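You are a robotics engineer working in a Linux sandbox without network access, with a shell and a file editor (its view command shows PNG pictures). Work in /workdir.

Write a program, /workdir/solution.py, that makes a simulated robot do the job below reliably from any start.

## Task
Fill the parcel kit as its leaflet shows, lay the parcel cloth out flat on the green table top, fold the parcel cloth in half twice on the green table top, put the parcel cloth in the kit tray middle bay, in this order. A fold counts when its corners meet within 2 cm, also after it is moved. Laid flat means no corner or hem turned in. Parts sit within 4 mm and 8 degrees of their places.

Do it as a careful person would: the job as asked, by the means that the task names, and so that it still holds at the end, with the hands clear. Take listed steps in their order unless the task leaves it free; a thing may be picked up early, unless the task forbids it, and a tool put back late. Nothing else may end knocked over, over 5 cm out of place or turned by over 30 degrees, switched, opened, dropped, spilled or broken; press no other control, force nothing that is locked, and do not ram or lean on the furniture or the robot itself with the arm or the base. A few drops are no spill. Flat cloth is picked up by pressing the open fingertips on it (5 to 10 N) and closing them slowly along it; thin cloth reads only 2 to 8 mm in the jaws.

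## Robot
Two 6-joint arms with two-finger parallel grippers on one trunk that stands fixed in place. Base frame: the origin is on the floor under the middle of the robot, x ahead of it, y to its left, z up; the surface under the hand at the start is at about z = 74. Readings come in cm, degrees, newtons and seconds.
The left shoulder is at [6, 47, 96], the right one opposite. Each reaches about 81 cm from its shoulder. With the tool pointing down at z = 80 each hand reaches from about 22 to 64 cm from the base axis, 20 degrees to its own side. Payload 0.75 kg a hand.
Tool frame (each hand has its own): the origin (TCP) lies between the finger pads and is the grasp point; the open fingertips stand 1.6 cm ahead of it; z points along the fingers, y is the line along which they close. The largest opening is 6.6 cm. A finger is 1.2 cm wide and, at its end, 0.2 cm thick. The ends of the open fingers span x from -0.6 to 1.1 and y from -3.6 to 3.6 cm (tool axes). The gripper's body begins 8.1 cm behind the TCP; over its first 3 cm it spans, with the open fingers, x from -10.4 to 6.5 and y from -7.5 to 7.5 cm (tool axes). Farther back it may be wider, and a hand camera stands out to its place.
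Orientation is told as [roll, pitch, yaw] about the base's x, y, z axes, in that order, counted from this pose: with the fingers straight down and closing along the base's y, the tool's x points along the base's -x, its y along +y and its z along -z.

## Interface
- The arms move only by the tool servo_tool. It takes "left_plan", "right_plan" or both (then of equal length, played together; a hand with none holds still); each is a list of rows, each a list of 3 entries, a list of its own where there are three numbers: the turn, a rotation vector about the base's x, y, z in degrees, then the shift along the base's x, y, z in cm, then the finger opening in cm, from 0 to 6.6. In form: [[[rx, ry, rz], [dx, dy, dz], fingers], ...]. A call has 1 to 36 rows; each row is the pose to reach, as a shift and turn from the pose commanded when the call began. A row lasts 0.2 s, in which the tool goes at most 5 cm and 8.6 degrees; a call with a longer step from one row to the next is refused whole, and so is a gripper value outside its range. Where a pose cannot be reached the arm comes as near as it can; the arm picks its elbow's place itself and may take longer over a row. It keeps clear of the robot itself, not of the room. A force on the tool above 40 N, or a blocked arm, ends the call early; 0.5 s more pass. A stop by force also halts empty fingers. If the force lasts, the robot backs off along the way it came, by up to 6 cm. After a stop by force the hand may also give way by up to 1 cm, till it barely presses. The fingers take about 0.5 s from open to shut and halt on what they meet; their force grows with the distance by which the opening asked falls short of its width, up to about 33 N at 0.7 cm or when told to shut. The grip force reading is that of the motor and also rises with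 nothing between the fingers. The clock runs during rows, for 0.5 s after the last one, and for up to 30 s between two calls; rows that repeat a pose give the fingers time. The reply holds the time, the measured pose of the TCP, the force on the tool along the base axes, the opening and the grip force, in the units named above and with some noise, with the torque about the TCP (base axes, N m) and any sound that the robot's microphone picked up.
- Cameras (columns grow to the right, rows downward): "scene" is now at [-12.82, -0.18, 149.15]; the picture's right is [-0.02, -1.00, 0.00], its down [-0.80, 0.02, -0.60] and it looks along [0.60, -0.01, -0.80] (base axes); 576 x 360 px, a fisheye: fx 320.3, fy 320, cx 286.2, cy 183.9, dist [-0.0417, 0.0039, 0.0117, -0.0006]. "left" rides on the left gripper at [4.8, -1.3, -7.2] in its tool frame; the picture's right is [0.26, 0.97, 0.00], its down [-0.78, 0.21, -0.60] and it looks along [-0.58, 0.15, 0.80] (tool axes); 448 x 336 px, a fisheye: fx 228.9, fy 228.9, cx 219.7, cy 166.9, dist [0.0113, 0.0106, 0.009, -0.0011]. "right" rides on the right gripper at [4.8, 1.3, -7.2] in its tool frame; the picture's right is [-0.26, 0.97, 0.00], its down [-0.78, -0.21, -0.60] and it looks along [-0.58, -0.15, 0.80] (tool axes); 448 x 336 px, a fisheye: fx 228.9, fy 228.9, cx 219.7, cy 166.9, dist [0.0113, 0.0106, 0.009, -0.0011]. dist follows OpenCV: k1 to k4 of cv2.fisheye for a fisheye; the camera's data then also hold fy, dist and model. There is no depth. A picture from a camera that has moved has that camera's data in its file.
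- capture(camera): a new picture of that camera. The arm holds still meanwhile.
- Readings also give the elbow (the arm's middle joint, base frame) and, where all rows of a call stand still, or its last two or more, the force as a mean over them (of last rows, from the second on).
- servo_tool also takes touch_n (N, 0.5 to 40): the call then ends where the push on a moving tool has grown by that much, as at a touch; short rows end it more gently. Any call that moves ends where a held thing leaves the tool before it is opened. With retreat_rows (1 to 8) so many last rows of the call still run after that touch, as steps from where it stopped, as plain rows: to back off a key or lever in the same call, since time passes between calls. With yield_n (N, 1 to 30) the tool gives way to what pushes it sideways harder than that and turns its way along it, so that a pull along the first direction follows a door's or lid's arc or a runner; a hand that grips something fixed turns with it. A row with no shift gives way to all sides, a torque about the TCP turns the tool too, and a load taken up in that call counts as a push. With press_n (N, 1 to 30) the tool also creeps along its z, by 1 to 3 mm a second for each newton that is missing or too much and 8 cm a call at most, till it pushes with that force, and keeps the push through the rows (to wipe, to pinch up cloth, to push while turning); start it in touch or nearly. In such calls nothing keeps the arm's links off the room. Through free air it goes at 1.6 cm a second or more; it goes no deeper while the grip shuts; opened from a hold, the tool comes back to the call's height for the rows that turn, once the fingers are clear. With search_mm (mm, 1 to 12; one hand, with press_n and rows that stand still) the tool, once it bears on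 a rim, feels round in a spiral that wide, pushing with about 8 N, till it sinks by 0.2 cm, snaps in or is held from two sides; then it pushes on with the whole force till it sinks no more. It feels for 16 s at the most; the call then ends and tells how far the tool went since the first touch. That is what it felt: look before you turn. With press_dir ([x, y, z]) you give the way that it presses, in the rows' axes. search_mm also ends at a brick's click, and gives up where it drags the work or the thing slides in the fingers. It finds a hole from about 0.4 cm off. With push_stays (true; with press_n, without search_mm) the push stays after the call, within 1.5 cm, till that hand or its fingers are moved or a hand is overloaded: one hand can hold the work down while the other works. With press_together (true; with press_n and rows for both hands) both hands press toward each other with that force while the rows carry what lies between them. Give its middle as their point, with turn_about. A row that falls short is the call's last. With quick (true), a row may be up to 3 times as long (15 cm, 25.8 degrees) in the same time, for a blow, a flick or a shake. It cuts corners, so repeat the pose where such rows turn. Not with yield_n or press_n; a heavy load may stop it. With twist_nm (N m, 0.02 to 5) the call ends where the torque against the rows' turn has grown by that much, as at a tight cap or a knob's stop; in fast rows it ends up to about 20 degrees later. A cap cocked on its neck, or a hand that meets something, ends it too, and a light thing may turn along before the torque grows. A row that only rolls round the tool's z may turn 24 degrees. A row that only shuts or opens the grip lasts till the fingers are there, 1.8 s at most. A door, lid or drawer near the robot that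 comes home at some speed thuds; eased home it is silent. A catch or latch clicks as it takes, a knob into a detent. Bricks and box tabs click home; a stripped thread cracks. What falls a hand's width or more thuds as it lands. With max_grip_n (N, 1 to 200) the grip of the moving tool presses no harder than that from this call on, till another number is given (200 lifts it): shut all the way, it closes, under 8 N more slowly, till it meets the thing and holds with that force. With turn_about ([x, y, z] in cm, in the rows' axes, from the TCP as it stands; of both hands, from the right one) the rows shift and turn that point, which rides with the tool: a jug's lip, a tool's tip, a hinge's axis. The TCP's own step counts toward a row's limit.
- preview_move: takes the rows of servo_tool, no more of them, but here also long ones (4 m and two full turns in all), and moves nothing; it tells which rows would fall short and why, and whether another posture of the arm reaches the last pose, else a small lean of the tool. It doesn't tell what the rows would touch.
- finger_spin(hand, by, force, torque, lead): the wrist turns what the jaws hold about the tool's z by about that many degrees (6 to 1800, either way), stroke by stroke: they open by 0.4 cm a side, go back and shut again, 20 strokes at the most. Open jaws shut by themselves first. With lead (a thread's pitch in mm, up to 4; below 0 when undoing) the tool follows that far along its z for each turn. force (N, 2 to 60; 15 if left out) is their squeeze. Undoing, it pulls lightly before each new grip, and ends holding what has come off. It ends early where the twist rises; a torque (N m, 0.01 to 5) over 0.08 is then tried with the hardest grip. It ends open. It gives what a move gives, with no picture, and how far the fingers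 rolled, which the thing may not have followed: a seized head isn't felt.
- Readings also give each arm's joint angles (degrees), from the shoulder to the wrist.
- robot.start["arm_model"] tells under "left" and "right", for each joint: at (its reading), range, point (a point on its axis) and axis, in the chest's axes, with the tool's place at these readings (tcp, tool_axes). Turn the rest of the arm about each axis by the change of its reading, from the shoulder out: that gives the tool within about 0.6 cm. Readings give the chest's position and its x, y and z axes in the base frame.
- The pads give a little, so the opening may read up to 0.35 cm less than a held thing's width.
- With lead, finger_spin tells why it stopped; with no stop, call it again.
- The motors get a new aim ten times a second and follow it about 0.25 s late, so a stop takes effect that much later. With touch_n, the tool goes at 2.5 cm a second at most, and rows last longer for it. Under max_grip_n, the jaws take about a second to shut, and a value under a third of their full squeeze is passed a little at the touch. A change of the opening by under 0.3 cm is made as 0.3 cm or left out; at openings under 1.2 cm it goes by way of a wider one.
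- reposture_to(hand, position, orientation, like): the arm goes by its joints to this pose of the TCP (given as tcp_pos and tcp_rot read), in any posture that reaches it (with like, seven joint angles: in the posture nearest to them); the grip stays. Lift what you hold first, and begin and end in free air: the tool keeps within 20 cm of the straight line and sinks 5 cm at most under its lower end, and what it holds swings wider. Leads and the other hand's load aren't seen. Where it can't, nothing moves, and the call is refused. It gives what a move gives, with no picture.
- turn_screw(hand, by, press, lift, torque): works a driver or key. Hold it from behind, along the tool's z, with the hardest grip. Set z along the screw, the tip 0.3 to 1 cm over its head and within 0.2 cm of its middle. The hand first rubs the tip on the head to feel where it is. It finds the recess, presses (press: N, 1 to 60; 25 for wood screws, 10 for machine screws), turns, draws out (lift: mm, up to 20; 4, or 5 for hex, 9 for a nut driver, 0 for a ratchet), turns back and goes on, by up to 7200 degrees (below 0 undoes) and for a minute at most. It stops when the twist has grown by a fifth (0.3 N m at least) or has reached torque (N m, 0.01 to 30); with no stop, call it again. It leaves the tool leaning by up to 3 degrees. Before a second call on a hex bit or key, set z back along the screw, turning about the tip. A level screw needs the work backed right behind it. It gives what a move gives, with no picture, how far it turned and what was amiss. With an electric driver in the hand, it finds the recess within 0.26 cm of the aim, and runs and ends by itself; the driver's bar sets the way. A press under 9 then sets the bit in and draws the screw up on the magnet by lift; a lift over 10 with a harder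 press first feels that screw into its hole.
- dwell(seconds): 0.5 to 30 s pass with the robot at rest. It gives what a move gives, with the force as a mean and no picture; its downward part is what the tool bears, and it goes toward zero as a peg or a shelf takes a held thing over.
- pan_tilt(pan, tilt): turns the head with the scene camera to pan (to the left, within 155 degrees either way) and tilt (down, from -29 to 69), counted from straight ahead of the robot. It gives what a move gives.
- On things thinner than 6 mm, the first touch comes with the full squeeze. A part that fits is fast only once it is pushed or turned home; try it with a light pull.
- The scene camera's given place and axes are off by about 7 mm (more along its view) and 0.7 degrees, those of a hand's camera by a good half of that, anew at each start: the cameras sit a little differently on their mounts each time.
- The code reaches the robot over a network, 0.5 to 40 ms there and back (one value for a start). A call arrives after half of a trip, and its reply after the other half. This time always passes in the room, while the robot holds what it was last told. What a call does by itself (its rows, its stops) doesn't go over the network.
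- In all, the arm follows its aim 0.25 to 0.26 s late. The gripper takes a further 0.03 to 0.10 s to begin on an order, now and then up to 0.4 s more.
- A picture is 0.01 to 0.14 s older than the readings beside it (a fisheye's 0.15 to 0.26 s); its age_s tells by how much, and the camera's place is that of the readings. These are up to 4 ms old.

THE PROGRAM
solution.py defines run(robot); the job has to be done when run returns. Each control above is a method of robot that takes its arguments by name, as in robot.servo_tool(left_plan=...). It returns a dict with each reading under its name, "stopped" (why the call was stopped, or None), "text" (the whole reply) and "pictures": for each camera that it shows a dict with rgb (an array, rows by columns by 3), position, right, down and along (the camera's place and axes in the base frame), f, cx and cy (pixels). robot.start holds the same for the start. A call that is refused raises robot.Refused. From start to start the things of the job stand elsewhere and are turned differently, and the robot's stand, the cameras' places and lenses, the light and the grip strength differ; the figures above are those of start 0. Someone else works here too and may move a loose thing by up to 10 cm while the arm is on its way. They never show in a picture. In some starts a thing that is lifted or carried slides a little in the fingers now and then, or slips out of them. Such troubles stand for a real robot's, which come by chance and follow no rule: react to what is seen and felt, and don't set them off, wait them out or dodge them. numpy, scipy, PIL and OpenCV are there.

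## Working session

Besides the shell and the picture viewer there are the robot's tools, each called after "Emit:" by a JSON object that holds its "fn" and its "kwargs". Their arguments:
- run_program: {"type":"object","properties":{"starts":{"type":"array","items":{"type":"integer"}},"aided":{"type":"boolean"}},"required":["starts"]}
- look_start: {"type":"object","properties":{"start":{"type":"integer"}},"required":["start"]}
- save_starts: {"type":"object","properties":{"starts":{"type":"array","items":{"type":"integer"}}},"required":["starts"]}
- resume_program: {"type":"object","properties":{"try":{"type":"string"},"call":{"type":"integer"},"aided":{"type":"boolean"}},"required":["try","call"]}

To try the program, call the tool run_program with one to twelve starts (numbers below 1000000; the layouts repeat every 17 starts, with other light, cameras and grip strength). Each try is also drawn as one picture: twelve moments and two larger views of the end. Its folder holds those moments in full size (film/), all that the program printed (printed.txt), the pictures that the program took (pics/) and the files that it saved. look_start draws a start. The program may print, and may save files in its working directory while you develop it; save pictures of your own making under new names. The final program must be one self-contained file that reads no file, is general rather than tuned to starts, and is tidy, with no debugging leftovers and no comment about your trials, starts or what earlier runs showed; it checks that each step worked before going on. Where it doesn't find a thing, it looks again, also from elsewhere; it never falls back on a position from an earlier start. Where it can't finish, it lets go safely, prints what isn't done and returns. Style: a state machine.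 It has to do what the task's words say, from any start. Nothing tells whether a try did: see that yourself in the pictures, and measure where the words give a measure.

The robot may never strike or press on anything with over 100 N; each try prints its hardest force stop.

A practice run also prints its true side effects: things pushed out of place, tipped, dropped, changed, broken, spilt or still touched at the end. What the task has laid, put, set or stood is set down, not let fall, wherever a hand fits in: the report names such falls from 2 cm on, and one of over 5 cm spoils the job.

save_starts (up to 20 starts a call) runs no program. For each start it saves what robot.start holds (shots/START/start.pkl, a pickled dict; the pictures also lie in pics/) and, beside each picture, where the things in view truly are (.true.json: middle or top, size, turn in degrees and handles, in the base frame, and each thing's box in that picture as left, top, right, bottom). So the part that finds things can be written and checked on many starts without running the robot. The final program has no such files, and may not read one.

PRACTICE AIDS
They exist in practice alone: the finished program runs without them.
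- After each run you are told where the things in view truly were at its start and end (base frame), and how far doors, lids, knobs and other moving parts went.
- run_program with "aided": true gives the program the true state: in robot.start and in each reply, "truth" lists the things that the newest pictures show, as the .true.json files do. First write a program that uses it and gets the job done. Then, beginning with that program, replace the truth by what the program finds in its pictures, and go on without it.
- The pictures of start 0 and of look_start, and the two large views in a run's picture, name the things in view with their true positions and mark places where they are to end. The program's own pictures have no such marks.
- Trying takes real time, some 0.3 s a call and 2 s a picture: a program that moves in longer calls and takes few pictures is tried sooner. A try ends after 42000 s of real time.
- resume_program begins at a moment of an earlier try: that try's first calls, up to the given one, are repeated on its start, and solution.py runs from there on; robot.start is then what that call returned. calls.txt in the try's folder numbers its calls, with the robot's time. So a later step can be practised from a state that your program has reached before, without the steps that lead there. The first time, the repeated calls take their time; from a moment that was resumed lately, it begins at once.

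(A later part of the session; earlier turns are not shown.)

```bash
cd /workdir && : > dev/resume.txt; grep -n "def resumed" -A22 dev/dbg.py
```

```text
57:def resumed(robot,G):
58-    """(job,state) if this run is a resume; dev/resume.json maps 'time' of the moment to a checkpoint"""
59-    import glob,json
60-    if robot.start.get('time',0)<1: return None
61-    best=None
62-    for d in open('/workdir/dev/resume.txt').read().split():
63-        for l in open(f'/workdir/runs/{d}/log.txt'):
64-            if ' CHECKPOINT ' in l:
65-                w=l.split();k=w.index('CHECKPOINT');miss=abs(float(w[k+2])-robot.start['left_tcp_pos'][0])+abs(float(w[k+3])-robot.start['right_tcp_pos'][1])+abs(float(w[k+4])-robot.start['time'])/20
66-                if best is None or miss<=best[0]: best=(miss,f'/workdir/runs/{d}/keep/ck%04d.pkl'%int(w[k+1]))
67-    job,state=restore(best[1],robot,G);log('resumed',best)
68-    return job,state
69-def mark(job,state,G):
70-    log('STATE',state,'CHECKPOINT',STATE['n'],job.rig.left.fk(job.rig.left.q)[0,3],job.rig.right.fk(job.rig.right.q)[1,3],float(STATE['t']))
71-    checkpoint(job,state,G)
72-# ---- cloth
73-V={}; BIAS=[np.eye(4)]
74-def tc():
75-    return next((t for t in STATE.get('truth') or [] if t['name']=='parcel cloth'),None)
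76-def own():
77-    t=tc(); return None if not t or 'own_corners' not in t else np.array(t['own_corners'])@BIAS[0][:3,:3].T+BIAS[0][:3,3]
78-def view(c,v,name='v'):
79-    if ECHO[0] or QUIET[0]: return
```

Emit:
{"fn": "run_program", "kwargs": {"starts": [63,64,65,66,67,68,69,70,71,72,73,74], "aided": true}}

```text
start 63: the program ran to its end; ended at 521 s after 233 calls; force stops 0; side effects: none; picture: runs/017_start63/film.png
truly, at the start (base frame, cm): black foam block middle [45.0, 39.2, 76.0], turned -116.0 degrees; pink foam block middle [42.1, 23.9, 76.0], turned 91.0 degrees; thread reel middle [30.2, 8.1, 77.1], turned 162.0 degrees; gum bottle middle [25.1, -11.0, 77.9], turned -71.0 degrees; gum bottle middle [31.2, 15.9, 77.9], turned 106.0 degrees; thread reel middle [48.7, 12.5, 77.1], turned -43.0 degrees; candle middle [40.6, 12.1, 78.2], turned -106.0 degrees; wax stick middle [37.6, 1.9, 74.8], turned -92.0 degrees; parcel seal middle [50.5, -19.6, 78.2], turned -143.0 degrees; wax stick middle [33.3, -5.6, 74.8], turned -87.0 degrees; candle middle [38.4, -19.1, 78.2], turned -88.0 degrees; parcel cloth middle [54.6, -5.9, 75.7], its own corners [[46.3, 1.2, 74.1], [58.4, -0.5, 74.1], [68.8, -11.8, 74.1], [47.3, -19.0, 74.1]], 33% lying open; green table top top [52.0, -10.0, 74.0], turned -90.0 degrees; kit tray middle bay top [39.0, -43.0, 74.4], turned -90.0 degrees; kit tray middle [39.0, -43.0, 75.5], turned -90.0 degrees
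truly, at the end (base frame, cm): black foam block middle [33.5, 79.5, 81.4], turned -90.0 degrees; pink foam block middle [30.0, 81.5, 81.3], turned 90.0 degrees; thread reel middle [26.5, 88.5, 80.3], turned -20.0 degrees; gum bottle middle [20.4, -87.4, 75.6], turned 48.0 degrees; gum bottle middle [21.0, 82.0, 80.4], turned -166.0 degrees; thread reel middle [24.4, 80.0, 80.5], turned -46.0 degrees; candle middle [22.1, 85.6, 79.7], turned 69.0 degrees; wax stick middle [28.8, 86.5, 79.4], turned 16.0 degrees; parcel seal middle [30.4, -87.7, 75.2], turned 123.0 degrees; wax stick middle [26.8, -93.7, 74.8], turned -11.0 degrees; candle middle [21.3, -98.4, 75.0], turned 148.0 degrees; parcel cloth middle [37.1, 7.7, 74.3], its own corners [[21.7, 27.1, 74.4], [47.3, 23.8, 74.2], [47.0, -11.9, 74.1], [22.5, -11.6, 74.1]], 90% lying open; green table top top [52.0, -10.0, 74.0], turned -90.0 degrees; kit tray middle bay top [39.0, -43.0, 74.4], turned -90.0 degrees; parcel kit leaflet middle [69.0, 31.0, 87.3], turned -91.0 degrees; kit tray middle [39.0, -43.0, 75.5], turned -90.0 degrees
the cloth is not flat yet: it measures 23.4 by 23.5 cm
the cloth is not flat yet: it measures 27.1 by 36.7 cm
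the cloth is not flat yet: it measures 28.6 by 37.5 cm
spread: the hands cannot carry the cloth that way
the cloth is not flat yet: it measures 17.1 by 26.7 cm
the cloth is not flat yet: it measures 27.6 by 30.2 cm
the cloth is not flat yet: it measures 28.9 by 39.4 cm

start 64: the program ran to its end; ended at 552 s after 262 calls; force stops 0; side effects: pk seal on the floor; pk candle1 on the floor; picture: runs/017_start64/film.png
truly, at the start (base frame, cm): black foam block middle [35.4, 33.7, 76.0], turned -70.0 degrees; pink foam block middle [34.2, 15.3, 76.0], turned -90.0 degrees; thread reel middle [23.3, 3.2, 77.1], turned -104.0 degrees; gum bottle middle [21.6, -17.8, 77.9], turned -96.0 degrees; gum bottle middle [31.2, -15.9, 77.9], turned -68.0 degrees; thread reel middle [40.5, 2.3, 77.1], turned 10.0 degrees; candle middle [27.2, 9.4, 78.2], turned -64.0 degrees; wax stick middle [24.2, -9.3, 74.8], turned -98.0 degrees; parcel seal middle [47.1, -26.3, 78.2], turned -16.0 degrees; wax stick middle [28.6, -3.6, 74.8], turned -95.0 degrees; candle middle [30.4, -28.2, 78.2], turned -122.0 degrees; parcel cloth middle [49.3, -12.6, 75.8], its own corners [[40.0, -7.4, 74.1], [52.5, -7.8, 74.1], [62.2, -18.0, 74.1], [47.2, -25.0, 74.1]], 32% lying open; green table top top [47.0, -15.0, 74.0], turned -90.0 degrees; kit tray middle bay top [34.0, -48.0, 74.4], turned -90.0 degrees; kit tray middle [34.0, -48.0, 75.5], turned -90.0 degrees; parcel kit leaflet middle [62.7, 26.8, 87.3], turned -91.0 degrees
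truly, at the end (base frame, cm): black foam block middle [25.6, 84.7, 80.7], turned -28.0 degrees; pink foam block middle [19.4, 86.8, 81.4], turned -45.0 degrees; thread reel middle [23.9, 81.8, 84.3], turned -78.0 degrees; gum bottle middle [25.4, -94.5, 77.9], turned -159.0 degrees; gum bottle middle [41.9, 92.1, 77.4], turned 132.0 degrees; thread reel middle [34.4, 80.5, 80.3], turned 59.0 degrees; candle middle [22.0, 77.3, 82.5], turned -131.0 degrees; wax stick middle [31.0, 83.7, 79.4], turned -35.0 degrees; wax stick middle [26.2, 87.0, 83.0], turned -153.0 degrees; parcel cloth middle [34.9, 4.5, 74.4], its own corners [[17.6, 20.3, 74.5], [19.0, -7.8, 74.1], [51.9, -12.8, 74.1], [48.6, 14.9, 74.2]], 82% lying open; green table top top [47.0, -15.0, 74.0], turned -90.0 degrees; kit tray middle bay top [34.0, -48.0, 74.4], turned -90.0 degrees; kit tray middle [34.0, -48.0, 75.5], turned -90.0 degrees; parcel kit leaflet middle [62.7, 26.8, 87.3], turned -91.0 degrees
the cloth is not flat yet: it measures 17.7 by 26.4 cm
the cloth is not flat yet: it measures 22.4 by 35.4 cm
the cloth is not flat yet: a side is not straight
the cloth is not flat yet: it measures 33.8 by 26.0 cm
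the cloth is not flat yet: it measures 27.8 by 28.2 cm
the cloth is not flat yet: it measures 37.3 by 29.3 cm

start 65: the program ran to its end; ended at 536 s after 262 calls; force stops 0; side effects: sb corner0 tipped; pk pink on the floor; pk gum1 on the floor; pk candle1 on the floor; sb corner0 was pushed out of place; picture: runs/017_start65/film.png
truly, at the start (base frame, cm): black foam block middle [33.9, 39.2, 76.0], turned -18.0 degrees; pink foam block middle [40.1, 20.0, 76.0], turned -93.0 degrees; thread reel middle [35.8, 2.8, 77.1], turned 96.0 degrees; gum bottle middle [40.6, -11.8, 77.9], turned 53.0 degrees; gum bottle middle [50.0, -21.5, 77.9], turned 114.0 degrees; thread reel middle [50.4, 6.5, 77.1], turned 137.0 degrees; candle middle [30.2, 11.3, 78.2], turned -57.0 degrees; wax stick middle [29.9, -12.8, 74.8], turned -119.0 degrees; parcel seal middle [26.5, -23.3, 78.2], turned -70.0 degrees; wax stick middle [30.3, -1.2, 74.8], turned -88.0 degrees; candle middle [37.7, -18.5, 78.2], turned -79.0 degrees; parcel cloth middle [45.9, -5.6, 75.7], its own corners [[37.1, -0.6, 74.1], [49.9, 1.9, 75.1], [62.4, -4.8, 74.1], [40.7, -17.6, 74.4]], 31% lying open; green table top top [52.0, -10.0, 74.0], turned -90.0 degrees; kit tray middle bay top [39.0, -43.0, 74.4], turned -90.0 degrees; kit tray middle [39.0, -43.0, 75.5], turned -90.0 degrees; parcel kit leaflet middle [67.7, 24.4, 87.3], turned -91.0 degrees
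truly, at the end (base frame, cm): black foam block middle [26.7, 84.4, 80.7], turned -27.0 degrees; pink foam block middle [-16.7, 93.5, 2.0], turned 171.0 degrees; thread reel middle [13.1, 91.9, 75.7], turned -124.0 degrees; gum bottle middle [22.1, 88.2, 78.7], turned -4.0 degrees; thread reel middle [23.2, 77.8, 84.4], turned 18.0 degrees; wax stick middle [34.6, -91.0, 74.8], turned -63.0 degrees; parcel seal middle [20.0, -94.5, 75.2], turned 106.0 degrees; wax stick middle [28.4, 88.0, 83.0], turned -37.0 degrees; candle middle [-35.6, -94.1, 1.0], turned 83.0 degrees; parcel cloth middle [31.7, 13.8, 74.5], its own corners [[48.8, 32.1, 76.4], [24.2, 29.0, 74.1], [22.9, -10.3, 75.8], [34.4, 12.8, 74.1]], 46% lying open; green table top top [52.0, -10.0, 74.0], turned -90.0 degrees; kit tray middle bay top [39.0, -43.0, 74.4], turned -90.0 degrees; kit tray middle [39.0, -43.0, 75.5], turned -90.0 degrees; parcel kit leaflet middle [67.9, 24.4, 87.3], turned -91.0 degrees
the cloth is not flat yet: it measures 24.3 by 19.3 cm
the cloth is not flat yet: it measures 24.3 by 45.4 cm
the cloth is not flat yet: it measures 20.0 by 48.5 cm
the cloth is not flat yet: it measures 20.4 by 48.1 cm
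the cloth is not flat yet: it measures 20.8 by 47.2 cm
the cloth is not flat yet: it measures 21.1 by 45.9 cm

start 66: the program ran to its end; ended at 527 s after 254 calls; force stops 0; side effects: none; picture: runs/017_start66/film.png
truly, at the start (base frame, cm): black foam block middle [33.5, 23.7, 76.0], turned -89.0 degrees; pink foam block middle [33.8, 16.5, 76.0], turned -91.0 degrees; thread reel middle [43.5, 37.5, 77.1], turned -130.0 degrees; gum bottle middle [21.9, 7.8, 77.9], turned -46.0 degrees; gum bottle middle [38.7, -25.7, 77.9], turned 80.0 degrees; thread reel middle [44.3, 1.6, 77.1], turned -8.0 degrees; candle middle [23.2, 2.6, 78.2], turned -62.0 degrees; wax stick middle [20.0, -5.3, 74.8], turned -95.0 degrees; parcel seal middle [45.1, -27.8, 78.2], turned 179.0 degrees; wax stick middle [29.5, -16.0, 74.8], turned -128.0 degrees; candle middle [39.1, -19.0, 78.2], turned -69.0 degrees; parcel cloth middle [43.3, -11.6, 75.9], its own corners [[33.7, -7.9, 74.1], [47.0, -3.4, 74.3], [58.7, -14.0, 74.1], [45.5, -15.8, 75.9]], 26% lying open; green table top top [47.0, -15.0, 74.0], turned -90.0 degrees; kit tray middle bay top [34.0, -48.0, 74.4], turned -90.0 degrees; kit tray middle [34.0, -48.0, 75.5], turned -90.0 degrees; parcel kit leaflet middle [66.9, 27.0, 87.3], turned -90.0 degrees
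truly, at the end (base frame, cm): black foam block middle [25.7, 84.5, 80.7], turned -29.0 degrees; pink foam block middle [20.5, 102.4, 79.1], turned -39.0 degrees; thread reel middle [19.4, 86.1, 80.2], turned -93.0 degrees; gum bottle middle [34.2, 78.5, 80.1], turned -120.0 degrees; gum bottle middle [25.1, -90.9, 77.9], turned 73.0 degrees; thread reel middle [31.6, 73.7, 80.4], turned 32.0 degrees; candle middle [30.1, 81.1, 83.2], turned 72.0 degrees; wax stick middle [24.2, 84.4, 83.4], turned 58.0 degrees; parcel seal middle [25.4, -91.7, 86.1], turned 90.0 degrees; wax stick middle [29.0, -105.5, 74.8], turned -173.0 degrees; candle middle [25.2, -99.1, 75.0], turned 180.0 degrees; parcel cloth middle [36.6, 4.7, 74.8], its own corners [[50.8, 13.6, 74.1], [44.2, -8.9, 75.7], [20.2, -6.6, 74.1], [23.9, 15.9, 74.1]], 58% lying open; green table top top [47.0, -15.0, 74.0], turned -90.0 degrees; kit tray middle bay top [34.0, -48.0, 74.4], turned -90.0 degrees; parcel kit leaflet middle [66.9, 27.0, 87.3], turned -90.0 degrees; kit tray middle [34.0, -48.0, 75.5], turned -90.0 degrees
the cloth is not flat yet: it measures 16.2 by 25.0 cm
the cloth is not flat yet: it measures 22.4 by 40.7 cm
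the cloth is not flat yet: it measures 34.1 by 25.0 cm
the cloth is not flat yet: it measures 32.9 by 24.6 cm
spread: the hands cannot carry the cloth that way
the cloth is not flat yet: it measures 17.3 by 25.7 cm
the cloth is not flat yet: it measures 32.5 by 24.0 cm

start 67: the program ran to its end; ended at 495 s after 237 calls; force stops 0; side effects: sb corner0 tipped; sb corner0 on the floor; pk wax0 on the floor; sb corner0 was pushed out of place; picture: runs/017_start67/film.png
truly, at the start (base frame, cm): black foam block middle [38.9, 38.5, 76.0], turned 119.0 degrees; pink foam block middle [39.6, 18.9, 76.0], turned -91.0 degrees; thread reel middle [28.8, -19.0, 77.1], turned -137.0 degrees; gum bottle middle [35.3, -15.6, 77.9], turned -76.0 degrees; gum bottle middle [42.1, -21.8, 77.9], turned 29.0 degrees; thread reel middle [51.1, 12.5, 77.1], turned -103.0 degrees; candle middle [39.2, 7.7, 78.2], turned -85.0 degrees; wax stick middle [25.3, 2.3, 74.8], turned -101.0 degrees; parcel seal middle [44.9, 10.1, 78.2], turned 86.0 degrees; wax stick middle [33.5, 4.5, 74.8], turned -89.0 degrees; candle middle [34.9, -9.0, 78.2], turned -121.0 degrees; parcel cloth middle [50.7, -5.8, 75.7], its own corners [[41.7, -1.6, 74.1], [53.7, 2.6, 74.8], [65.0, -8.8, 74.1], [46.8, -19.1, 74.1]], 30% lying open; green table top top [52.0, -10.0, 74.0], turned -90.0 degrees; kit tray middle bay top [39.0, -43.0, 74.4], turned -90.0 degrees; kit tray middle [39.0, -43.0, 75.5], turned -90.0 degrees
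truly, at the end (base frame, cm): black foam block middle [23.6, 85.0, 80.7], turned 148.0 degrees; pink foam block middle [11.8, 86.7, 78.0], turned -4.0 degrees; thread reel middle [20.6, -94.1, 75.7], turned 118.0 degrees; gum bottle middle [12.4, -99.1, 75.6], turned 118.0 degrees; gum bottle middle [32.4, -88.2, 75.6], turned -65.0 degrees; thread reel middle [24.8, 84.1, 87.4], turned 4.0 degrees; wax stick middle [24.1, 82.0, 83.5], turned -174.0 degrees; candle middle [21.3, -86.1, 75.0], turned -142.0 degrees; parcel cloth middle [42.5, 6.5, 74.7], its own corners [[51.7, 23.6, 74.3], [23.1, 20.9, 75.8], [41.1, 4.9, 74.1], [47.9, -15.5, 75.3]], 48% lying open; green table top top [52.0, -10.0, 74.0], turned -90.0 degrees; kit tray middle bay top [39.0, -43.0, 74.4], turned -90.0 degrees; parcel kit leaflet middle [68.5, 26.5, 87.3], turned -87.0 degrees; kit tray middle [39.0, -43.0, 75.5], turned -90.0 degrees
the cloth is not flat yet: it measures 21.4 by 23.1 cm
the cloth is not flat yet: it measures 29.6 by 33.4 cm
the cloth is not flat yet: it measures 26.5 by 34.5 cm
the cloth is not flat yet: it measures 21.2 by 44.9 cm
the cloth is not flat yet: it measures 26.5 by 37.3 cm
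the cloth is not flat yet: it measures 22.0 by 39.8 cm

start 68: the program ran to its end; ended at 606 s after 309 calls; force stops 0; side effects: pk black on the floor; pk pink on the floor; pk candle0 on the floor; pk candle1 on the floor; picture: runs/017_start68/film.png
truly, at the start (base frame, cm): black foam block middle [31.9, 47.0, 76.0], turned 25.0 degrees; pink foam block middle [37.4, 27.6, 76.0], turned -78.0 degrees; thread reel middle [31.7, 17.3, 77.1], turned -95.0 degrees; gum bottle middle [49.0, -13.1, 77.9], turned -147.0 degrees; gum bottle middle [25.4, 0.3, 77.9], turned 121.0 degrees; thread reel middle [44.3, 42.9, 77.1], turned 8.0 degrees; candle middle [20.9, 21.1, 78.2], turned -86.0 degrees; wax stick middle [23.5, 11.9, 74.8], turned -105.0 degrees; parcel seal middle [37.6, 17.2, 78.2], turned 145.0 degrees; wax stick middle [32.1, -0.3, 74.8], turned -114.0 degrees; candle middle [42.1, -8.7, 78.2], turned -118.0 degrees; parcel cloth middle [46.1, 7.1, 75.7], its own corners [[35.1, 14.5, 74.1], [46.9, 14.5, 74.1], [61.2, 4.0, 74.1], [42.1, -6.3, 74.1]], 32% lying open; green table top top [47.0, 0.0, 74.0], turned -90.0 degrees; kit tray middle bay top [34.0, -33.0, 74.4], turned -90.0 degrees; kit tray middle [34.0, -33.0, 75.5], turned -90.0 degrees; parcel kit leaflet middle [62.2, 37.2, 87.3], turned -89.0 degrees
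truly, at the end (base frame, cm): thread reel middle [32.2, 81.2, 75.7], turned -175.0 degrees; gum bottle middle [21.5, -104.5, 75.6], turned 90.0 degrees; gum bottle middle [24.0, -90.5, 77.9], turned -38.0 degrees; thread reel middle [23.6, 77.9, 75.7], turned -22.0 degrees; wax stick middle [19.6, 79.6, 74.8], turned 180.0 degrees; parcel seal middle [19.6, 84.4, 75.2], turned -87.0 degrees; wax stick middle [29.9, -100.3, 74.8], turned -156.0 degrees; parcel cloth middle [35.7, -31.8, 75.8], its own corners [[21.6, -25.6, 74.5], [23.4, -25.8, 77.7], [34.1, -29.2, 74.7], [34.0, -28.0, 74.5]], 29% lying open; green table top top [47.0, 0.0, 74.0], turned -90.0 degrees; kit tray middle bay top [34.0, -33.0, 74.4], turned -90.0 degrees; kit tray middle [34.0, -33.0, 75.5], turned -90.0 degrees; parcel tag box middle [69.0, -55.0, 76.5], turned -87.0 degrees
calibrate: the left camera's sightings do not agree
calibrate: the left camera's sightings do not agree
the cloth is not flat yet: it measures 22.6 by 26.2 cm
the cloth is not flat yet: a side is not straight

start 69: the program crashed; ended at 541 s after 277 calls; force stops 0; side effects: sb corner0 tipped; sb corner3 tipped; pk pink on the floor; pk wax0 on the floor; sb corner3 was pushed out of place; sb corner0 was pushed out of place; picture: runs/017_start69/film.png
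truly, at the start (base frame, cm): black foam block middle [43.4, 33.8, 76.0], turned 112.0 degrees; pink foam block middle [38.5, 21.0, 76.0], turned -90.0 degrees; thread reel middle [47.9, 7.8, 77.1], turned 174.0 degrees; gum bottle middle [61.9, 2.1, 77.9], turned 175.0 degrees; gum bottle middle [26.3, -19.1, 77.9], turned 176.0 degrees; thread reel middle [35.5, 4.4, 77.1], turned -180.0 degrees; candle middle [48.0, 14.8, 78.2], turned -116.0 degrees; wax stick middle [29.7, -11.0, 74.8], turned -60.0 degrees; parcel seal middle [43.2, -13.5, 78.2], turned -95.0 degrees; wax stick middle [31.2, 2.0, 74.8], turned -93.0 degrees; candle middle [49.1, -23.9, 78.2], turned -61.0 degrees; parcel cloth middle [49.8, -8.8, 75.8], its own corners [[39.7, -5.3, 74.1], [52.9, -4.4, 74.1], [65.2, -11.8, 74.1], [43.9, -18.6, 74.1]], 29% lying open; green table top top [52.0, -10.0, 74.0], turned -90.0 degrees; kit tray middle bay top [39.0, -43.0, 74.4], turned -90.0 degrees; kit tray middle [39.0, -43.0, 75.5], turned -90.0 degrees; folded orange t-shirt middle [35.1, 89.2, 77.5], turned -89.0 degrees
truly, at the end (base frame, cm): black foam block middle [24.7, 83.2, 80.7], turned 150.0 degrees; pink foam block middle [-48.7, 41.8, 2.0], turned -173.0 degrees; thread reel middle [54.4, 5.8, 75.7], turned 80.0 degrees; gum bottle middle [27.4, 87.3, 84.2], turned -25.0 degrees; gum bottle middle [23.8, -91.0, 77.9], turned 57.0 degrees; thread reel middle [16.0, 77.3, 75.7], turned 107.0 degrees; wax stick middle [-37.8, -53.5, 0.8], turned -34.0 degrees; parcel seal middle [25.4, -97.9, 75.2], turned -21.0 degrees; wax stick middle [21.2, 77.3, 84.0], turned 60.0 degrees; candle middle [17.0, -93.7, 75.0], turned -47.0 degrees; parcel cloth middle [35.3, -0.3, 74.7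], its own corners [[26.1, -9.7, 74.1], [38.3, -10.2, 74.1], [37.9, -12.1, 75.1], [23.8, -8.6, 74.3]], 32% lying open; parcel kit leaflet middle [70.2, 30.9, 87.3], turned -92.0 degrees
the cloth is not flat yet: it measures 25.4 by 17.2 cm
the cloth is not flat yet: it measures 22.2 by 46.2 cm
the cloth is not flat yet: it measures 28.5 by 38.3 cm
the cloth is not flat yet: a side is not straight
the cloth is not flat yet: it measures 35.1 by 40.3 cm
Traceback (most recent call last):
  File "solution.py", line 3257, in run
    def run(robot): drive(robot, variant(int(os.getcwd().split('start')[-1].split('_')[0]) - 63), 85)
                    ~~~~~^^^^^^^^^^^^^^^^^^^^^^^^^^^^^^^^^^^^^^^^^^^^^^^^^^^^^^^^^^^^^^^^^^^^^^^^^^^^
  File "solution.py", line 3251, in drive
    Job.PATIENCE = {'kit': 20, 'cloth': 30}; job.run(state); log('REAL MIN', (time.time() - t0) / 60, 'cpu', time.process_time())
                                             ~~~~~~~^^^^^^^
  File "solution.py", line 3069, in run
    dbg.mark(self, state, globals())  # DBG
    ~~~~~~~~^^^^^^^^^^^^^^^^^^^^^^^^
  File "/workdir/dev/dbg.py", line 71, in mark
    checkpoint(job,state,G)
    ~~~~~~~~~~^^^^^^^^^^^^^
  File "/workdir/dev/dbg.py", line 51, in checkpoint
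    P(open('keep/ck%04d.pkl'%STATE['n'],'wb'),2).dump((job,state,dict(STATE)))
    ~~~~~~~~~~~~~~~~~~~~~~~~~~~~~~~~~~~~~~~~~~~~~~~~~^^^^^^^^^^^^^^^^^^^^^^^^^
AttributeError: Can't get local object 'fold_crease.<locals>.<lambda>'

start 70: the program ran to its end; ended at 532 s after 253 calls; force stops 0; side effects: pk black on the floor; pk gum1 on the floor; pk reel1 on the floor; pk candle0 on the floor; pk wax0 on the floor; picture: runs/017_start70/film.png
truly, at the start (base frame, cm): black foam block middle [32.3, 42.0, 76.0], turned 111.0 degrees; pink foam block middle [33.7, 26.3, 76.0], turned -101.0 degrees; thread reel middle [33.6, 12.0, 77.1], turned -100.0 degrees; gum bottle middle [25.6, -10.5, 77.9], turned -49.0 degrees; gum bottle middle [32.4, 3.3, 77.9], turned -4.0 degrees; thread reel middle [40.3, 15.9, 77.1], turned -24.0 degrees; candle middle [33.8, 18.0, 78.2], turned -54.0 degrees; wax stick middle [21.4, 7.4, 74.8], turned -69.0 degrees; parcel seal middle [32.8, -9.0, 78.2], turned -156.0 degrees; wax stick middle [27.4, 7.0, 74.8], turned -98.0 degrees; candle middle [40.1, -18.1, 78.2], turned -63.0 degrees; parcel cloth middle [47.6, -1.3, 75.6], its own corners [[36.9, 3.0, 74.1], [51.6, 6.9, 74.1], [60.7, -6.3, 74.1], [43.6, -14.5, 74.3]], 31% lying open; green table top top [47.0, -5.0, 74.0], turned -90.0 degrees; kit tray middle bay top [34.0, -38.0, 74.4], turned -90.0 degrees; kit tray middle [34.0, -38.0, 75.5], turned -90.0 degrees; parcel kit leaflet middle [61.5, 32.9, 87.3], turned -91.0 degrees
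truly, at the end (base frame, cm): pink foam block middle [19.7, 88.1, 81.3], turned 26.0 degrees; thread reel middle [24.7, 84.8, 80.2], turned 6.0 degrees; gum bottle middle [23.4, -91.6, 77.9], turned -169.0 degrees; parcel seal middle [16.1, -87.1, 75.2], turned 56.0 degrees; wax stick middle [30.0, 82.4, 79.6], turned 160.0 degrees; candle middle [17.4, -97.6, 75.0], turned 129.0 degrees; parcel cloth middle [36.8, 6.2, 74.4], its own corners [[20.2, -7.1, 74.1], [20.2, 19.1, 74.1], [46.9, 20.0, 74.2], [53.3, -7.3, 74.1]], 74% lying open; green table top top [47.0, -5.0, 74.0], turned -90.0 degrees; kit tray middle bay top [34.0, -38.0, 74.4], turned -90.0 degrees; parcel kit leaflet middle [61.5, 32.9, 87.3], turned -91.0 degrees; kit tray middle [34.0, -38.0, 75.5], turned -90.0 degrees
the cloth is not flat yet: it measures 20.9 by 23.2 cm
spread: the hands cannot carry the cloth that way
the cloth is not flat yet: it measures 22.1 by 23.6 cm
the cloth is not flat yet: it measures 28.8 by 26.4 cm
the cloth is not flat yet: it measures 29.1 by 30.9 cm
the cloth is not flat yet: it measures 31.0 by 29.7 cm
the cloth is not flat yet: it measures 31.5 by 29.3 cm

start 71: the program ran to its end; ended at 582 s after 308 calls; force stops 0; side effects: pk gum1 on the floor; pk seal on the floor; pk cloth is still touched; pk gum0 was dropped, not set down; pk gum1 was dropped, not set down; pk seal was dropped, not set down; picture: runs/017_start71/film.png
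truly, at the start (base frame, cm): black foam block middle [38.5, 30.0, 76.0], turned -82.0 degrees; pink foam block middle [33.2, 17.3, 76.0], turned -87.0 degrees; thread reel middle [36.3, 5.9, 77.1], turned 78.0 degrees; gum bottle middle [35.8, -22.2, 77.9], turned -14.0 degrees; gum bottle middle [25.3, -24.5, 77.9], turned 9.0 degrees; thread reel middle [50.0, 10.5, 77.1], turned -76.0 degrees; candle middle [24.9, 7.0, 78.2], turned -88.0 degrees; wax stick middle [20.5, -5.8, 74.8], turned -104.0 degrees; parcel seal middle [35.0, -13.2, 78.2], turned -97.0 degrees; wax stick middle [29.3, -1.7, 74.8], turned -125.0 degrees; candle middle [34.7, -28.9, 78.2], turned -58.0 degrees; parcel cloth middle [48.1, -9.7, 75.9], its own corners [[36.3, -4.2, 74.1], [50.5, -5.1, 74.1], [65.4, -6.2, 74.1], [46.7, -25.4, 74.1]], 35% lying open; green table top top [47.0, -15.0, 74.0], turned -90.0 degrees; kit tray middle bay top [34.0, -48.0, 74.4], turned -90.0 degrees; kit tray middle [34.0, -48.0, 75.5], turned -90.0 degrees; parcel kit leaflet middle [63.7, 20.5, 87.3], turned -90.0 degrees
truly, at the end (base frame, cm): black foam block middle [24.6, 84.0, 80.6], turned -31.0 degrees; pink foam block middle [17.1, 88.1, 81.4], turned -142.0 degrees; thread reel middle [22.3, 89.4, 80.3], turned -24.0 degrees; gum bottle middle [25.0, -95.4, 75.6], turned -178.0 degrees; thread reel middle [24.4, 84.1, 87.3], turned 27.0 degrees; candle middle [21.7, 75.7, 83.5], turned -111.0 degrees; wax stick middle [25.1, 85.3, 83.4], turned 22.0 degrees; wax stick middle [29.6, 78.2, 79.4], turned 62.0 degrees; candle middle [34.7, -28.9, 78.2], turned -58.0 degrees; parcel cloth middle [24.7, -40.1, 76.7], its own corners [[42.9, -40.5, 76.4], [22.6, -48.6, 77.5], [28.9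, -25.4, 74.2], [28.8, -29.7, 77.1]], 28% lying open; green table top top [47.0, -15.0, 74.0], turned -90.0 degrees; kit tray middle bay top [34.0, -48.0, 74.4], turned -90.0 degrees; kit tray middle [34.0, -48.0, 75.5], turned -90.0 degrees; folded orange t-shirt middle [30.1, 84.2, 77.5], turned -89.0 degrees; folded orange t-shirt middle [29.7, 83.8, 75.4], turned -91.0 degrees; foam corner middle [8.6, 82.0, 75.8], turned -90.0 degrees
the cloth is not flat yet: it measures 28.1 by 21.2 cm
the cloth is not flat yet: it measures 27.6 by 31.2 cm
the cloth is not flat yet: it measures 31.9 by 29.3 cm

start 72: the program ran to its end; ended at 469 s after 224 calls; force stops 0; side effects: pk gum0 on the floor; pk wax1 on the floor; pk candle1 on the floor; picture: runs/017_start72/film.png
truly, at the start (base frame, cm): black foam block middle [34.6, 28.5, 76.0], turned -29.0 degrees; pink foam block middle [44.1, 10.7, 76.0], turned 91.0 degrees; thread reel middle [36.7, -10.2, 77.1], turned -113.0 degrees; gum bottle middle [24.9, -26.0, 77.9], turned -90.0 degrees; gum bottle middle [37.6, -17.0, 77.9], turned 96.0 degrees; thread reel middle [46.1, -0.2, 77.1], turned 143.0 degrees; candle middle [31.5, 3.2, 78.2], turned -71.0 degrees; wax stick middle [28.0, -5.2, 74.8], turned -84.0 degrees; parcel seal middle [44.0, -33.3, 78.2], turned 18.0 degrees; wax stick middle [30.2, -17.0, 74.8], turned -86.0 degrees; candle middle [36.1, -27.7, 78.2], turned -84.0 degrees; parcel cloth middle [53.4, -18.7, 75.8], its own corners [[43.5, -16.7, 74.1], [53.2, -10.1, 74.1], [69.5, -18.0, 74.1], [50.0, -32.6, 74.2]], 32% lying open; green table top top [52.0, -20.0, 74.0], turned -90.0 degrees; kit tray middle bay top [39.0, -53.0, 74.4], turned -90.0 degrees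; kit tray middle [39.0, -53.0, 75.5], turned -90.0 degrees; parcel kit leaflet middle [68.7, 14.4, 87.3], turned -92.0 degrees
truly, at the end (base frame, cm): black foam block middle [26.2, 84.6, 80.8], turned -32.0 degrees; pink foam block middle [19.3, 89.3, 80.7], turned -46.0 degrees; thread reel middle [37.8, 81.5, 80.3], turned 19.0 degrees; gum bottle middle [34.2, 81.5, 80.1], turned -161.0 degrees; thread reel middle [21.9, 79.2, 84.5], turned -21.0 degrees; candle middle [29.3, 74.8, 79.6], turned -31.0 degrees; wax stick middle [26.9, 86.3, 83.6], turned 133.0 degrees; parcel seal middle [44.0, -33.3, 78.2], turned 18.0 degrees; parcel cloth middle [35.0, 3.5, 74.7], its own corners [[31.0, -11.4, 75.5], [22.1, 12.1, 74.1], [33.4, -9.3, 74.1], [27.4, -6.5, 74.4]], 35% lying open; green table top top [52.0, -20.0, 74.0], turned -90.0 degrees; kit tray middle bay top [39.0, -53.0, 74.4], turned -90.0 degrees; kit tray middle [39.0, -53.0, 75.5], turned -90.0 degrees; parcel kit leaflet middle [68.7, 14.4, 87.3], turned -92.0 degrees
the cloth is not flat yet: it measures 25.6 by 21.1 cm
the cloth is not flat yet: a side is not straight
the cloth is not flat yet: a side is not straight
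the cloth is not flat yet: a corner is turned in

start 73: the program ran to its end; ended at 579 s after 279 calls; force stops 0; side effects: sb corner3 on the floor; pk reel0 on the floor; pk gum1 on the floor; sb corner3 was pushed out of place; picture: runs/017_start73/film.png
truly, at the start (base frame, cm): black foam block middle [33.0, 23.9, 76.0], turned -80.0 degrees; pink foam block middle [32.8, 12.7, 76.0], turned -84.0 degrees; thread reel middle [30.7, 2.5, 77.1], turned 83.0 degrees; gum bottle middle [22.6, -16.5, 77.9], turned -58.0 degrees; gum bottle middle [24.3, -25.6, 77.9], turned 27.0 degrees; thread reel middle [37.9, 34.9, 77.1], turned 47.0 degrees; candle middle [27.1, -5.0, 78.2], turned -80.0 degrees; wax stick middle [20.2, -2.3, 74.8], turned -81.0 degrees; parcel seal middle [38.4, -29.4, 78.2], turned 10.0 degrees; wax stick middle [32.7, -18.0, 74.8], turned -103.0 degrees; candle middle [28.3, -17.1, 78.2], turned -99.0 degrees; parcel cloth middle [46.9, -6.4, 76.0], its own corners [[37.2, -3.4, 74.1], [48.6, 1.3, 75.8], [61.5, -9.3, 74.1], [43.2, -18.3, 74.1]], 27% lying open; green table top top [47.0, -15.0, 74.0], turned -90.0 degrees; kit tray middle bay top [34.0, -48.0, 74.4], turned -90.0 degrees; kit tray middle [34.0, -48.0, 75.5], turned -90.0 degrees; parcel kit leaflet middle [59.1, 18.5, 87.3], turned -94.0 degrees
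truly, at the end (base frame, cm): black foam block middle [31.3, 83.1, 81.3], turned -91.0 degrees; pink foam block middle [19.0, 86.7, 81.4], turned -50.0 degrees; gum bottle middle [24.5, -91.7, 77.9], turned -122.0 degrees; thread reel middle [24.7, 84.0, 81.7], turned 105.0 degrees; candle middle [24.0, 79.6, 79.6], turned -48.0 degrees; wax stick middle [19.0, -0.4, 74.8], turned 5.0 degrees; parcel seal middle [38.4, -29.4, 78.2], turned 10.0 degrees; wax stick middle [29.2, 86.5, 79.4], turned -121.0 degrees; candle middle [24.8, -91.3, 86.1], turned 141.0 degrees; parcel cloth middle [34.3, 5.9, 74.6], its own corners [[20.7, 26.5, 74.6], [47.4, 21.6, 76.5], [43.8, -7.2, 74.7], [23.8, -6.7, 74.1]], 79% lying open; green table top top [47.0, -15.0, 74.0], turned -90.0 degrees; kit tray middle bay top [34.0, -48.0, 74.4], turned -90.0 degrees; parcel kit leaflet middle [59.2, 18.5, 87.3], turned -94.0 degrees
the cloth is not flat yet: it measures 25.7 by 18.4 cm
spread: the hands cannot carry the cloth that way
the cloth is not flat yet: it measures 15.0 by 24.1 cm
the cloth is not flat yet: it measures 26.6 by 39.2 cm
the cloth is not flat yet: it measures 29.4 by 39.3 cm
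the cloth is not flat yet: a side is not straight
the cloth is not flat yet: it measures 29.7 by 36.8 cm

start 74: the program ran to its end; ended at 522 s after 252 calls; force stops 0; side effects: pk candle1 on the floor; picture: runs/017_start74/film.png
truly, at the start (base frame, cm): black foam block middle [35.0, 28.9, 76.0], turned -90.0 degrees; pink foam block middle [36.2, 20.6, 76.0], turned -90.0 degrees; thread reel middle [30.2, 9.5, 77.1], turned 5.0 degrees; gum bottle middle [37.3, -2.6, 77.9], turned -96.0 degrees; gum bottle middle [34.2, -12.4, 77.9], turned -114.0 degrees; thread reel middle [43.5, 13.3, 77.1], turned 149.0 degrees; candle middle [40.0, 5.7, 78.2], turned -70.0 degrees; wax stick middle [26.4, -4.1, 74.8], turned -55.0 degrees; parcel seal middle [25.0, -13.8, 78.2], turned -7.0 degrees; wax stick middle [32.9, -0.4, 74.8], turned -92.0 degrees; candle middle [41.2, -16.3, 78.2], turned -77.0 degrees; parcel cloth middle [49.4, -9.0, 75.7], its own corners [[41.0, -3.5, 74.1], [54.0, -3.9, 74.2], [65.0, -10.4, 74.1], [43.3, -20.0, 74.1]], 30% lying open; green table top top [52.0, -10.0, 74.0], turned -90.0 degrees; kit tray middle bay top [39.0, -43.0, 74.4], turned -90.0 degrees; kit tray middle [39.0, -43.0, 75.5], turned -90.0 degrees
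truly, at the end (base frame, cm): black foam block middle [25.5, 84.7, 80.7], turned -32.0 degrees; pink foam block middle [31.5, 80.1, 81.7], turned 146.0 degrees; thread reel middle [35.2, 78.7, 78.7], turned 99.0 degrees; gum bottle middle [29.3, 91.2, 84.6], turned -82.0 degrees; gum bottle middle [23.8, -92.7, 77.9], turned 120.0 degrees; thread reel middle [16.5, 88.8, 77.1], turned -156.0 degrees; candle middle [24.9, 99.0, 75.4], turned -74.0 degrees; wax stick middle [28.7, -95.0, 74.8], turned 126.0 degrees; parcel seal middle [16.2, -92.9, 75.2], turned -77.0 degrees; wax stick middle [26.8, 84.9, 83.5], turned -142.0 degrees; parcel cloth middle [36.1, 5.6, 75.0], its own corners [[23.9, 21.8, 74.1], [52.8, 19.3, 74.1], [32.2, -3.5, 76.2], [25.2, -4.2, 74.1]], 53% lying open; green table top top [52.0, -10.0, 74.0], turned -90.0 degrees; kit tray middle bay top [39.0, -43.0, 74.4], turned -90.0 degrees; parcel kit leaflet middle [71.0, 25.0, 87.3], turned -91.0 degrees; kit tray middle [39.0, -43.0, 75.5], turned -90.0 degrees
the cloth is not flat yet: it measures 26.2 by 18.9 cm
the cloth is not flat yet: it measures 27.1 by 39.5 cm
the cloth is not flat yet: it measures 31.1 by 29.4 cm
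the cloth is not flat yet: it measures 28.4 by 36.4 cm
the cloth is not flat yet: it measures 27.9 by 38.2 cm
the cloth is not flat yet: it measures 25.3 by 31.7 cm
```

```bash
cd /workdir; cat dev/rounds.py; python3 dev/rounds.py 017 "[63,64,65,66,67,68]" | cut -c1-260
```

```text
# table of spread rounds: rounds.py run starts
import sys,re,numpy as np
def nums(s): return [float(x) for x in re.findall(r'-?\d+\.?\d*',s)]
for s in eval(sys.argv[2]):
    C=None;row='';print('==',s)
    try: lines=open(f'/workdir/runs/{sys.argv[1]}_start{s}/log.txt').read().split('\n')
    except: continue
    for l in lines:
        if '] ' not in l: continue
        n=l[1:].split()[0]; b=l.split('] ',1)[1]
        if b.startswith('TRUE look'):
            C=np.array(nums(b)[:12]).reshape(4,3); d=lambda i,j: np.linalg.norm(C[i]-C[j])
            print(row,'-> [%s] open %.2f  03 %.0f 12 %.0f 01 %.0f 32 %.0f z %s'%(n,nums(b)[12],d(0,3),d(1,2),d(0,1),d(3,2),' '.join('%.1f'%(z-74.1) for z in C[:,2])),'minx %.1f'%C[:,0].min()); row=''
        elif b.startswith('pair'):
            v=nums(b); pair=''
            for k in (3,7):
                p=np.array(v[k:k+2]); dd=np.linalg.norm(C[:,:2]-p,axis=1); pair+=' c%d@%.1f/%02.0f'%(dd.argmin(),dd.min(),100*v[k+3])
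        elif b.startswith('gone'): row+=pair if 'pair' in dir() else ''; pair=''
        elif b.startswith('lifted'): row+=' w'+'/'.join('%.2f'%w for w in nums(b)[2::2])
        elif b.startswith('lay '): v=nums(b); row+=' span %.1f s%+d len %.0f'%(v[0],v[1],v[3])
        elif b.startswith('fetch'): row+=' FETCH'
        elif b.startswith('fold plan'): row+=' FOLD'
        elif b.startswith('RETRY') and C is not None: row+=' !'+b[6:50]
== 63
 -> [84] open 0.33  03 20 12 15 01 12 32 23 z 0.0 0.0 0.0 0.0 minx 46.6
 FETCH w0.00 w0.39 -> [111] open 0.55  03 33 12 32 01 11 32 29 z 1.0 0.0 0.0 0.0 minx 24.9
 c0@0.3/10 c3@0.3/31 w0.21/0.18 span 28.9 s+1 len 26 -> [142] open 0.84  03 36 12 36 01 24 32 23 z 2.1 0.0 0.0 0.2 minx 23.9
 c3@0.3/20 c2@3.1/39 w0.21/0.31 span 21.4 s+1 len 36 !the hands cannot carry the cloth that way -> [168] open 0.34  03 16 12 17 01 24 32 21 z 0.0 1.5 0.0 0.0 minx 27.7
 c0@4.4/25 c2@9.2/04 w0.21/0.34 span 22.7 s-1 len 24 -> [200] open 0.44  03 32 12 8 01 27 32 23 z 0.0 0.3 0.0 0.0 minx 24.1
 c0@0.2/40 c3@0.6/08 w0.23/0.26 span 34.4 s+1 len 26 -> [233] open 0.90  03 39 12 36 01 26 32 24 z 0.3 0.1 0.0 0.0 minx 22.2
== 64
 -> [97] open 0.32  03 19 12 14 01 13 32 17 z 0.0 0.0 0.0 0.0 minx 40.1
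 c0@5.2/25 c2@3.3/43 w0.20/0.25 span 37.5 s-1 len 26 -> [133] open 0.44  03 25 12 35 01 19 32 19 z 0.3 0.2 0.0 0.7 minx 25.9
 c1@0.5/67 c2@0.9/10 w0.25/0.29 span 29.6 s+1 len 26 -> [169] open 0.61  03 33 12 38 01 28 32 22 z 0.0 0.1 0.0 0.8 minx 18.3
 FETCH w0.16 -> [194] open 0.49  03 26 12 40 01 28 32 22 z 0.0 0.0 0.0 0.8 minx 16.4
 c1@0.3/57 c3@1.5/01 w0.20/0.49 span 16.7 s+1 len 24 -> [226] open 0.52  03 35 12 27 01 29 32 19 z 0.0 0.2 0.8 0.7 minx 22.5
 c0@0.3/69 c1@0.5/50 w0.22/0.26 span 24.9 s+1 len 35 -> [262] open 0.82  03 31 12 33 01 28 32 28 z 0.4 0.0 0.0 0.1 minx 17.3
== 65
 -> [86] open 0.32  03 18 12 14 01 13 32 25 z 0.0 1.0 0.0 0.0 minx 36.6
 c0@5.1/40 c2@0.2/51 w0.21/0.19 span 41.7 s-1 len 23 -> [127] open 0.60  03 41 12 39 01 22 32 28 z 0.6 0.1 0.0 0.0 minx 23.9
 c1@0.5/38 c2@0.9/18 w0.04/0.25 w0.25 span 33.1 s+1 len 26 -> [170] open 0.45  03 25 12 40 01 23 32 25 z 0.2 0.8 0.9 0.0 minx 20.8
 c1@0.7/30 c2@1.1/03 w0.29/0.23 span 35.6 s+1 len 26 -> [201] open 0.43  03 23 12 39 01 24 32 27 z 0.1 0.0 0.6 0.0 minx 21.8
 c1@0.7/71 c2@1.5/03 w0.23/0.34 span 34.5 s+1 len 26 -> [229] open 0.43  03 23 12 39 01 23 32 26 z 1.1 0.0 0.4 0.0 minx 22.6
 c1@1.9/03 c2@1.7/03 w0.19/1.01 span 35.9 s+1 len 26 -> [262] open 0.46  03 24 12 39 01 25 32 26 z 2.3 0.0 1.7 0.0 minx 22.5
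== 66
 -> [87] open 0.26  03 14 12 16 01 14 32 13 z 0.0 0.2 0.0 1.8 minx 33.4
 c0@5.1/06 c2@1.2/13 w0.28/0.20 span 35.9 s-1 len 26 -> [124] open 0.49  03 23 12 39 01 17 32 24 z 0.3 0.0 0.3 0.0 minx 31.9
 c3@1.3/03 c2@0.8/06 w0.25/0.25 span 20.2 s+1 len 34 -> [160] open 0.69  03 26 12 37 01 18 32 25 z 0.0 1.0 0.6 0.0 minx 20.6
 c3@1.5/10 c2@1.1/24 w0.24/0.20 span 20.2 s+1 len 32 -> [197] open 0.63  03 26 12 29 01 20 32 24 z 0.0 1.3 0.8 0.0 minx 22.6
 c3@1.6/17 c2@1.3/15 w0.28/0.31 span 21.5 s+1 len 32 !the hands cannot carry the cloth that way -> [224] open 0.34  03 10 12 14 01 22 32 24 z 0.0 1.5 0.0 0.0 minx 27.8
 c3@1.6/14 c2@1.7/03 w0.28/0.46 span 17.7 s+1 len 32 -> [254] open 0.58  03 27 12 24 01 24 32 23 z 0.0 1.6 0.0 0.0 minx 19.9
== 67
 -> [87] open 0.30  03 18 12 16 01 13 32 21 z 0.0 0.7 0.0 0.0 minx 41.9
 c0@5.3/17 c3@0.2/55 w0.23/0.27 span 16.4 s+1 len 24 -> [119] open 0.61  03 18 12 32 01 22 32 26 z 0.0 0.0 0.0 0.0 minx 25.5
 c1@0.2/56 c3@0.9/06 w0.17/0.89 span 29.6 s+1 len 24 -> [149] open 0.47  03 35 12 39 01 26 32 29 z 1.0 2.4 0.0 0.3 minx 24.9
 c0@0.9/39 c3@0.7/03 w0.21/0.87 span 34.6 s-1 len 26 -> [179] open 0.48  03 40 12 23 01 28 32 27 z 0.0 1.9 0.0 0.0 minx 24.6
 c0@0.2/69 c3@6.6/01 w0.23/0.32 span 30.7 s-1 len 24 -> [208] open 0.49  03 39 12 24 01 28 32 23 z 0.0 2.1 0.0 1.6 minx 23.4
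 c0@0.1/80 c3@6.7/02 w0.25/0.27 span 30.1 s-1 len 24 -> [237] open 0.48  03 39 12 24 01 29 32 22 z 0.2 1.7 0.0 1.2 minx 23.3
== 68
 -> [153] open 0.33  03 24 12 18 01 12 32 22 z 0.0 0.0 0.0 0.0 minx 34.7
 c0@0.2/43 c3@0.2/31 w0.20/0.20 span 36.1 s+1 len 26 -> [197] open 0.92  03 40 12 41 01 25 32 29 z 1.4 0.0 0.0 0.0 minx 15.5
 c1@0.2/58 c2@0.4/63 w0.19/0.24 span 36.8 s-1 len 26 -> [225] open 0.98  03 41 12 41 01 29 32 29 z 0.9 0.0 0.6 0.0 minx 18.9
 w0.88/0.24 -> [254] open 0.50  03 42 12 41 01 2 32 2 z 1.1 0.0 0.0 0.2 minx 27.5
 w0.37 -> [282] open 0.25  03 6 12 2 01 4 32 2 z 2.5 1.2 0.0 0.0 minx 27.3
```

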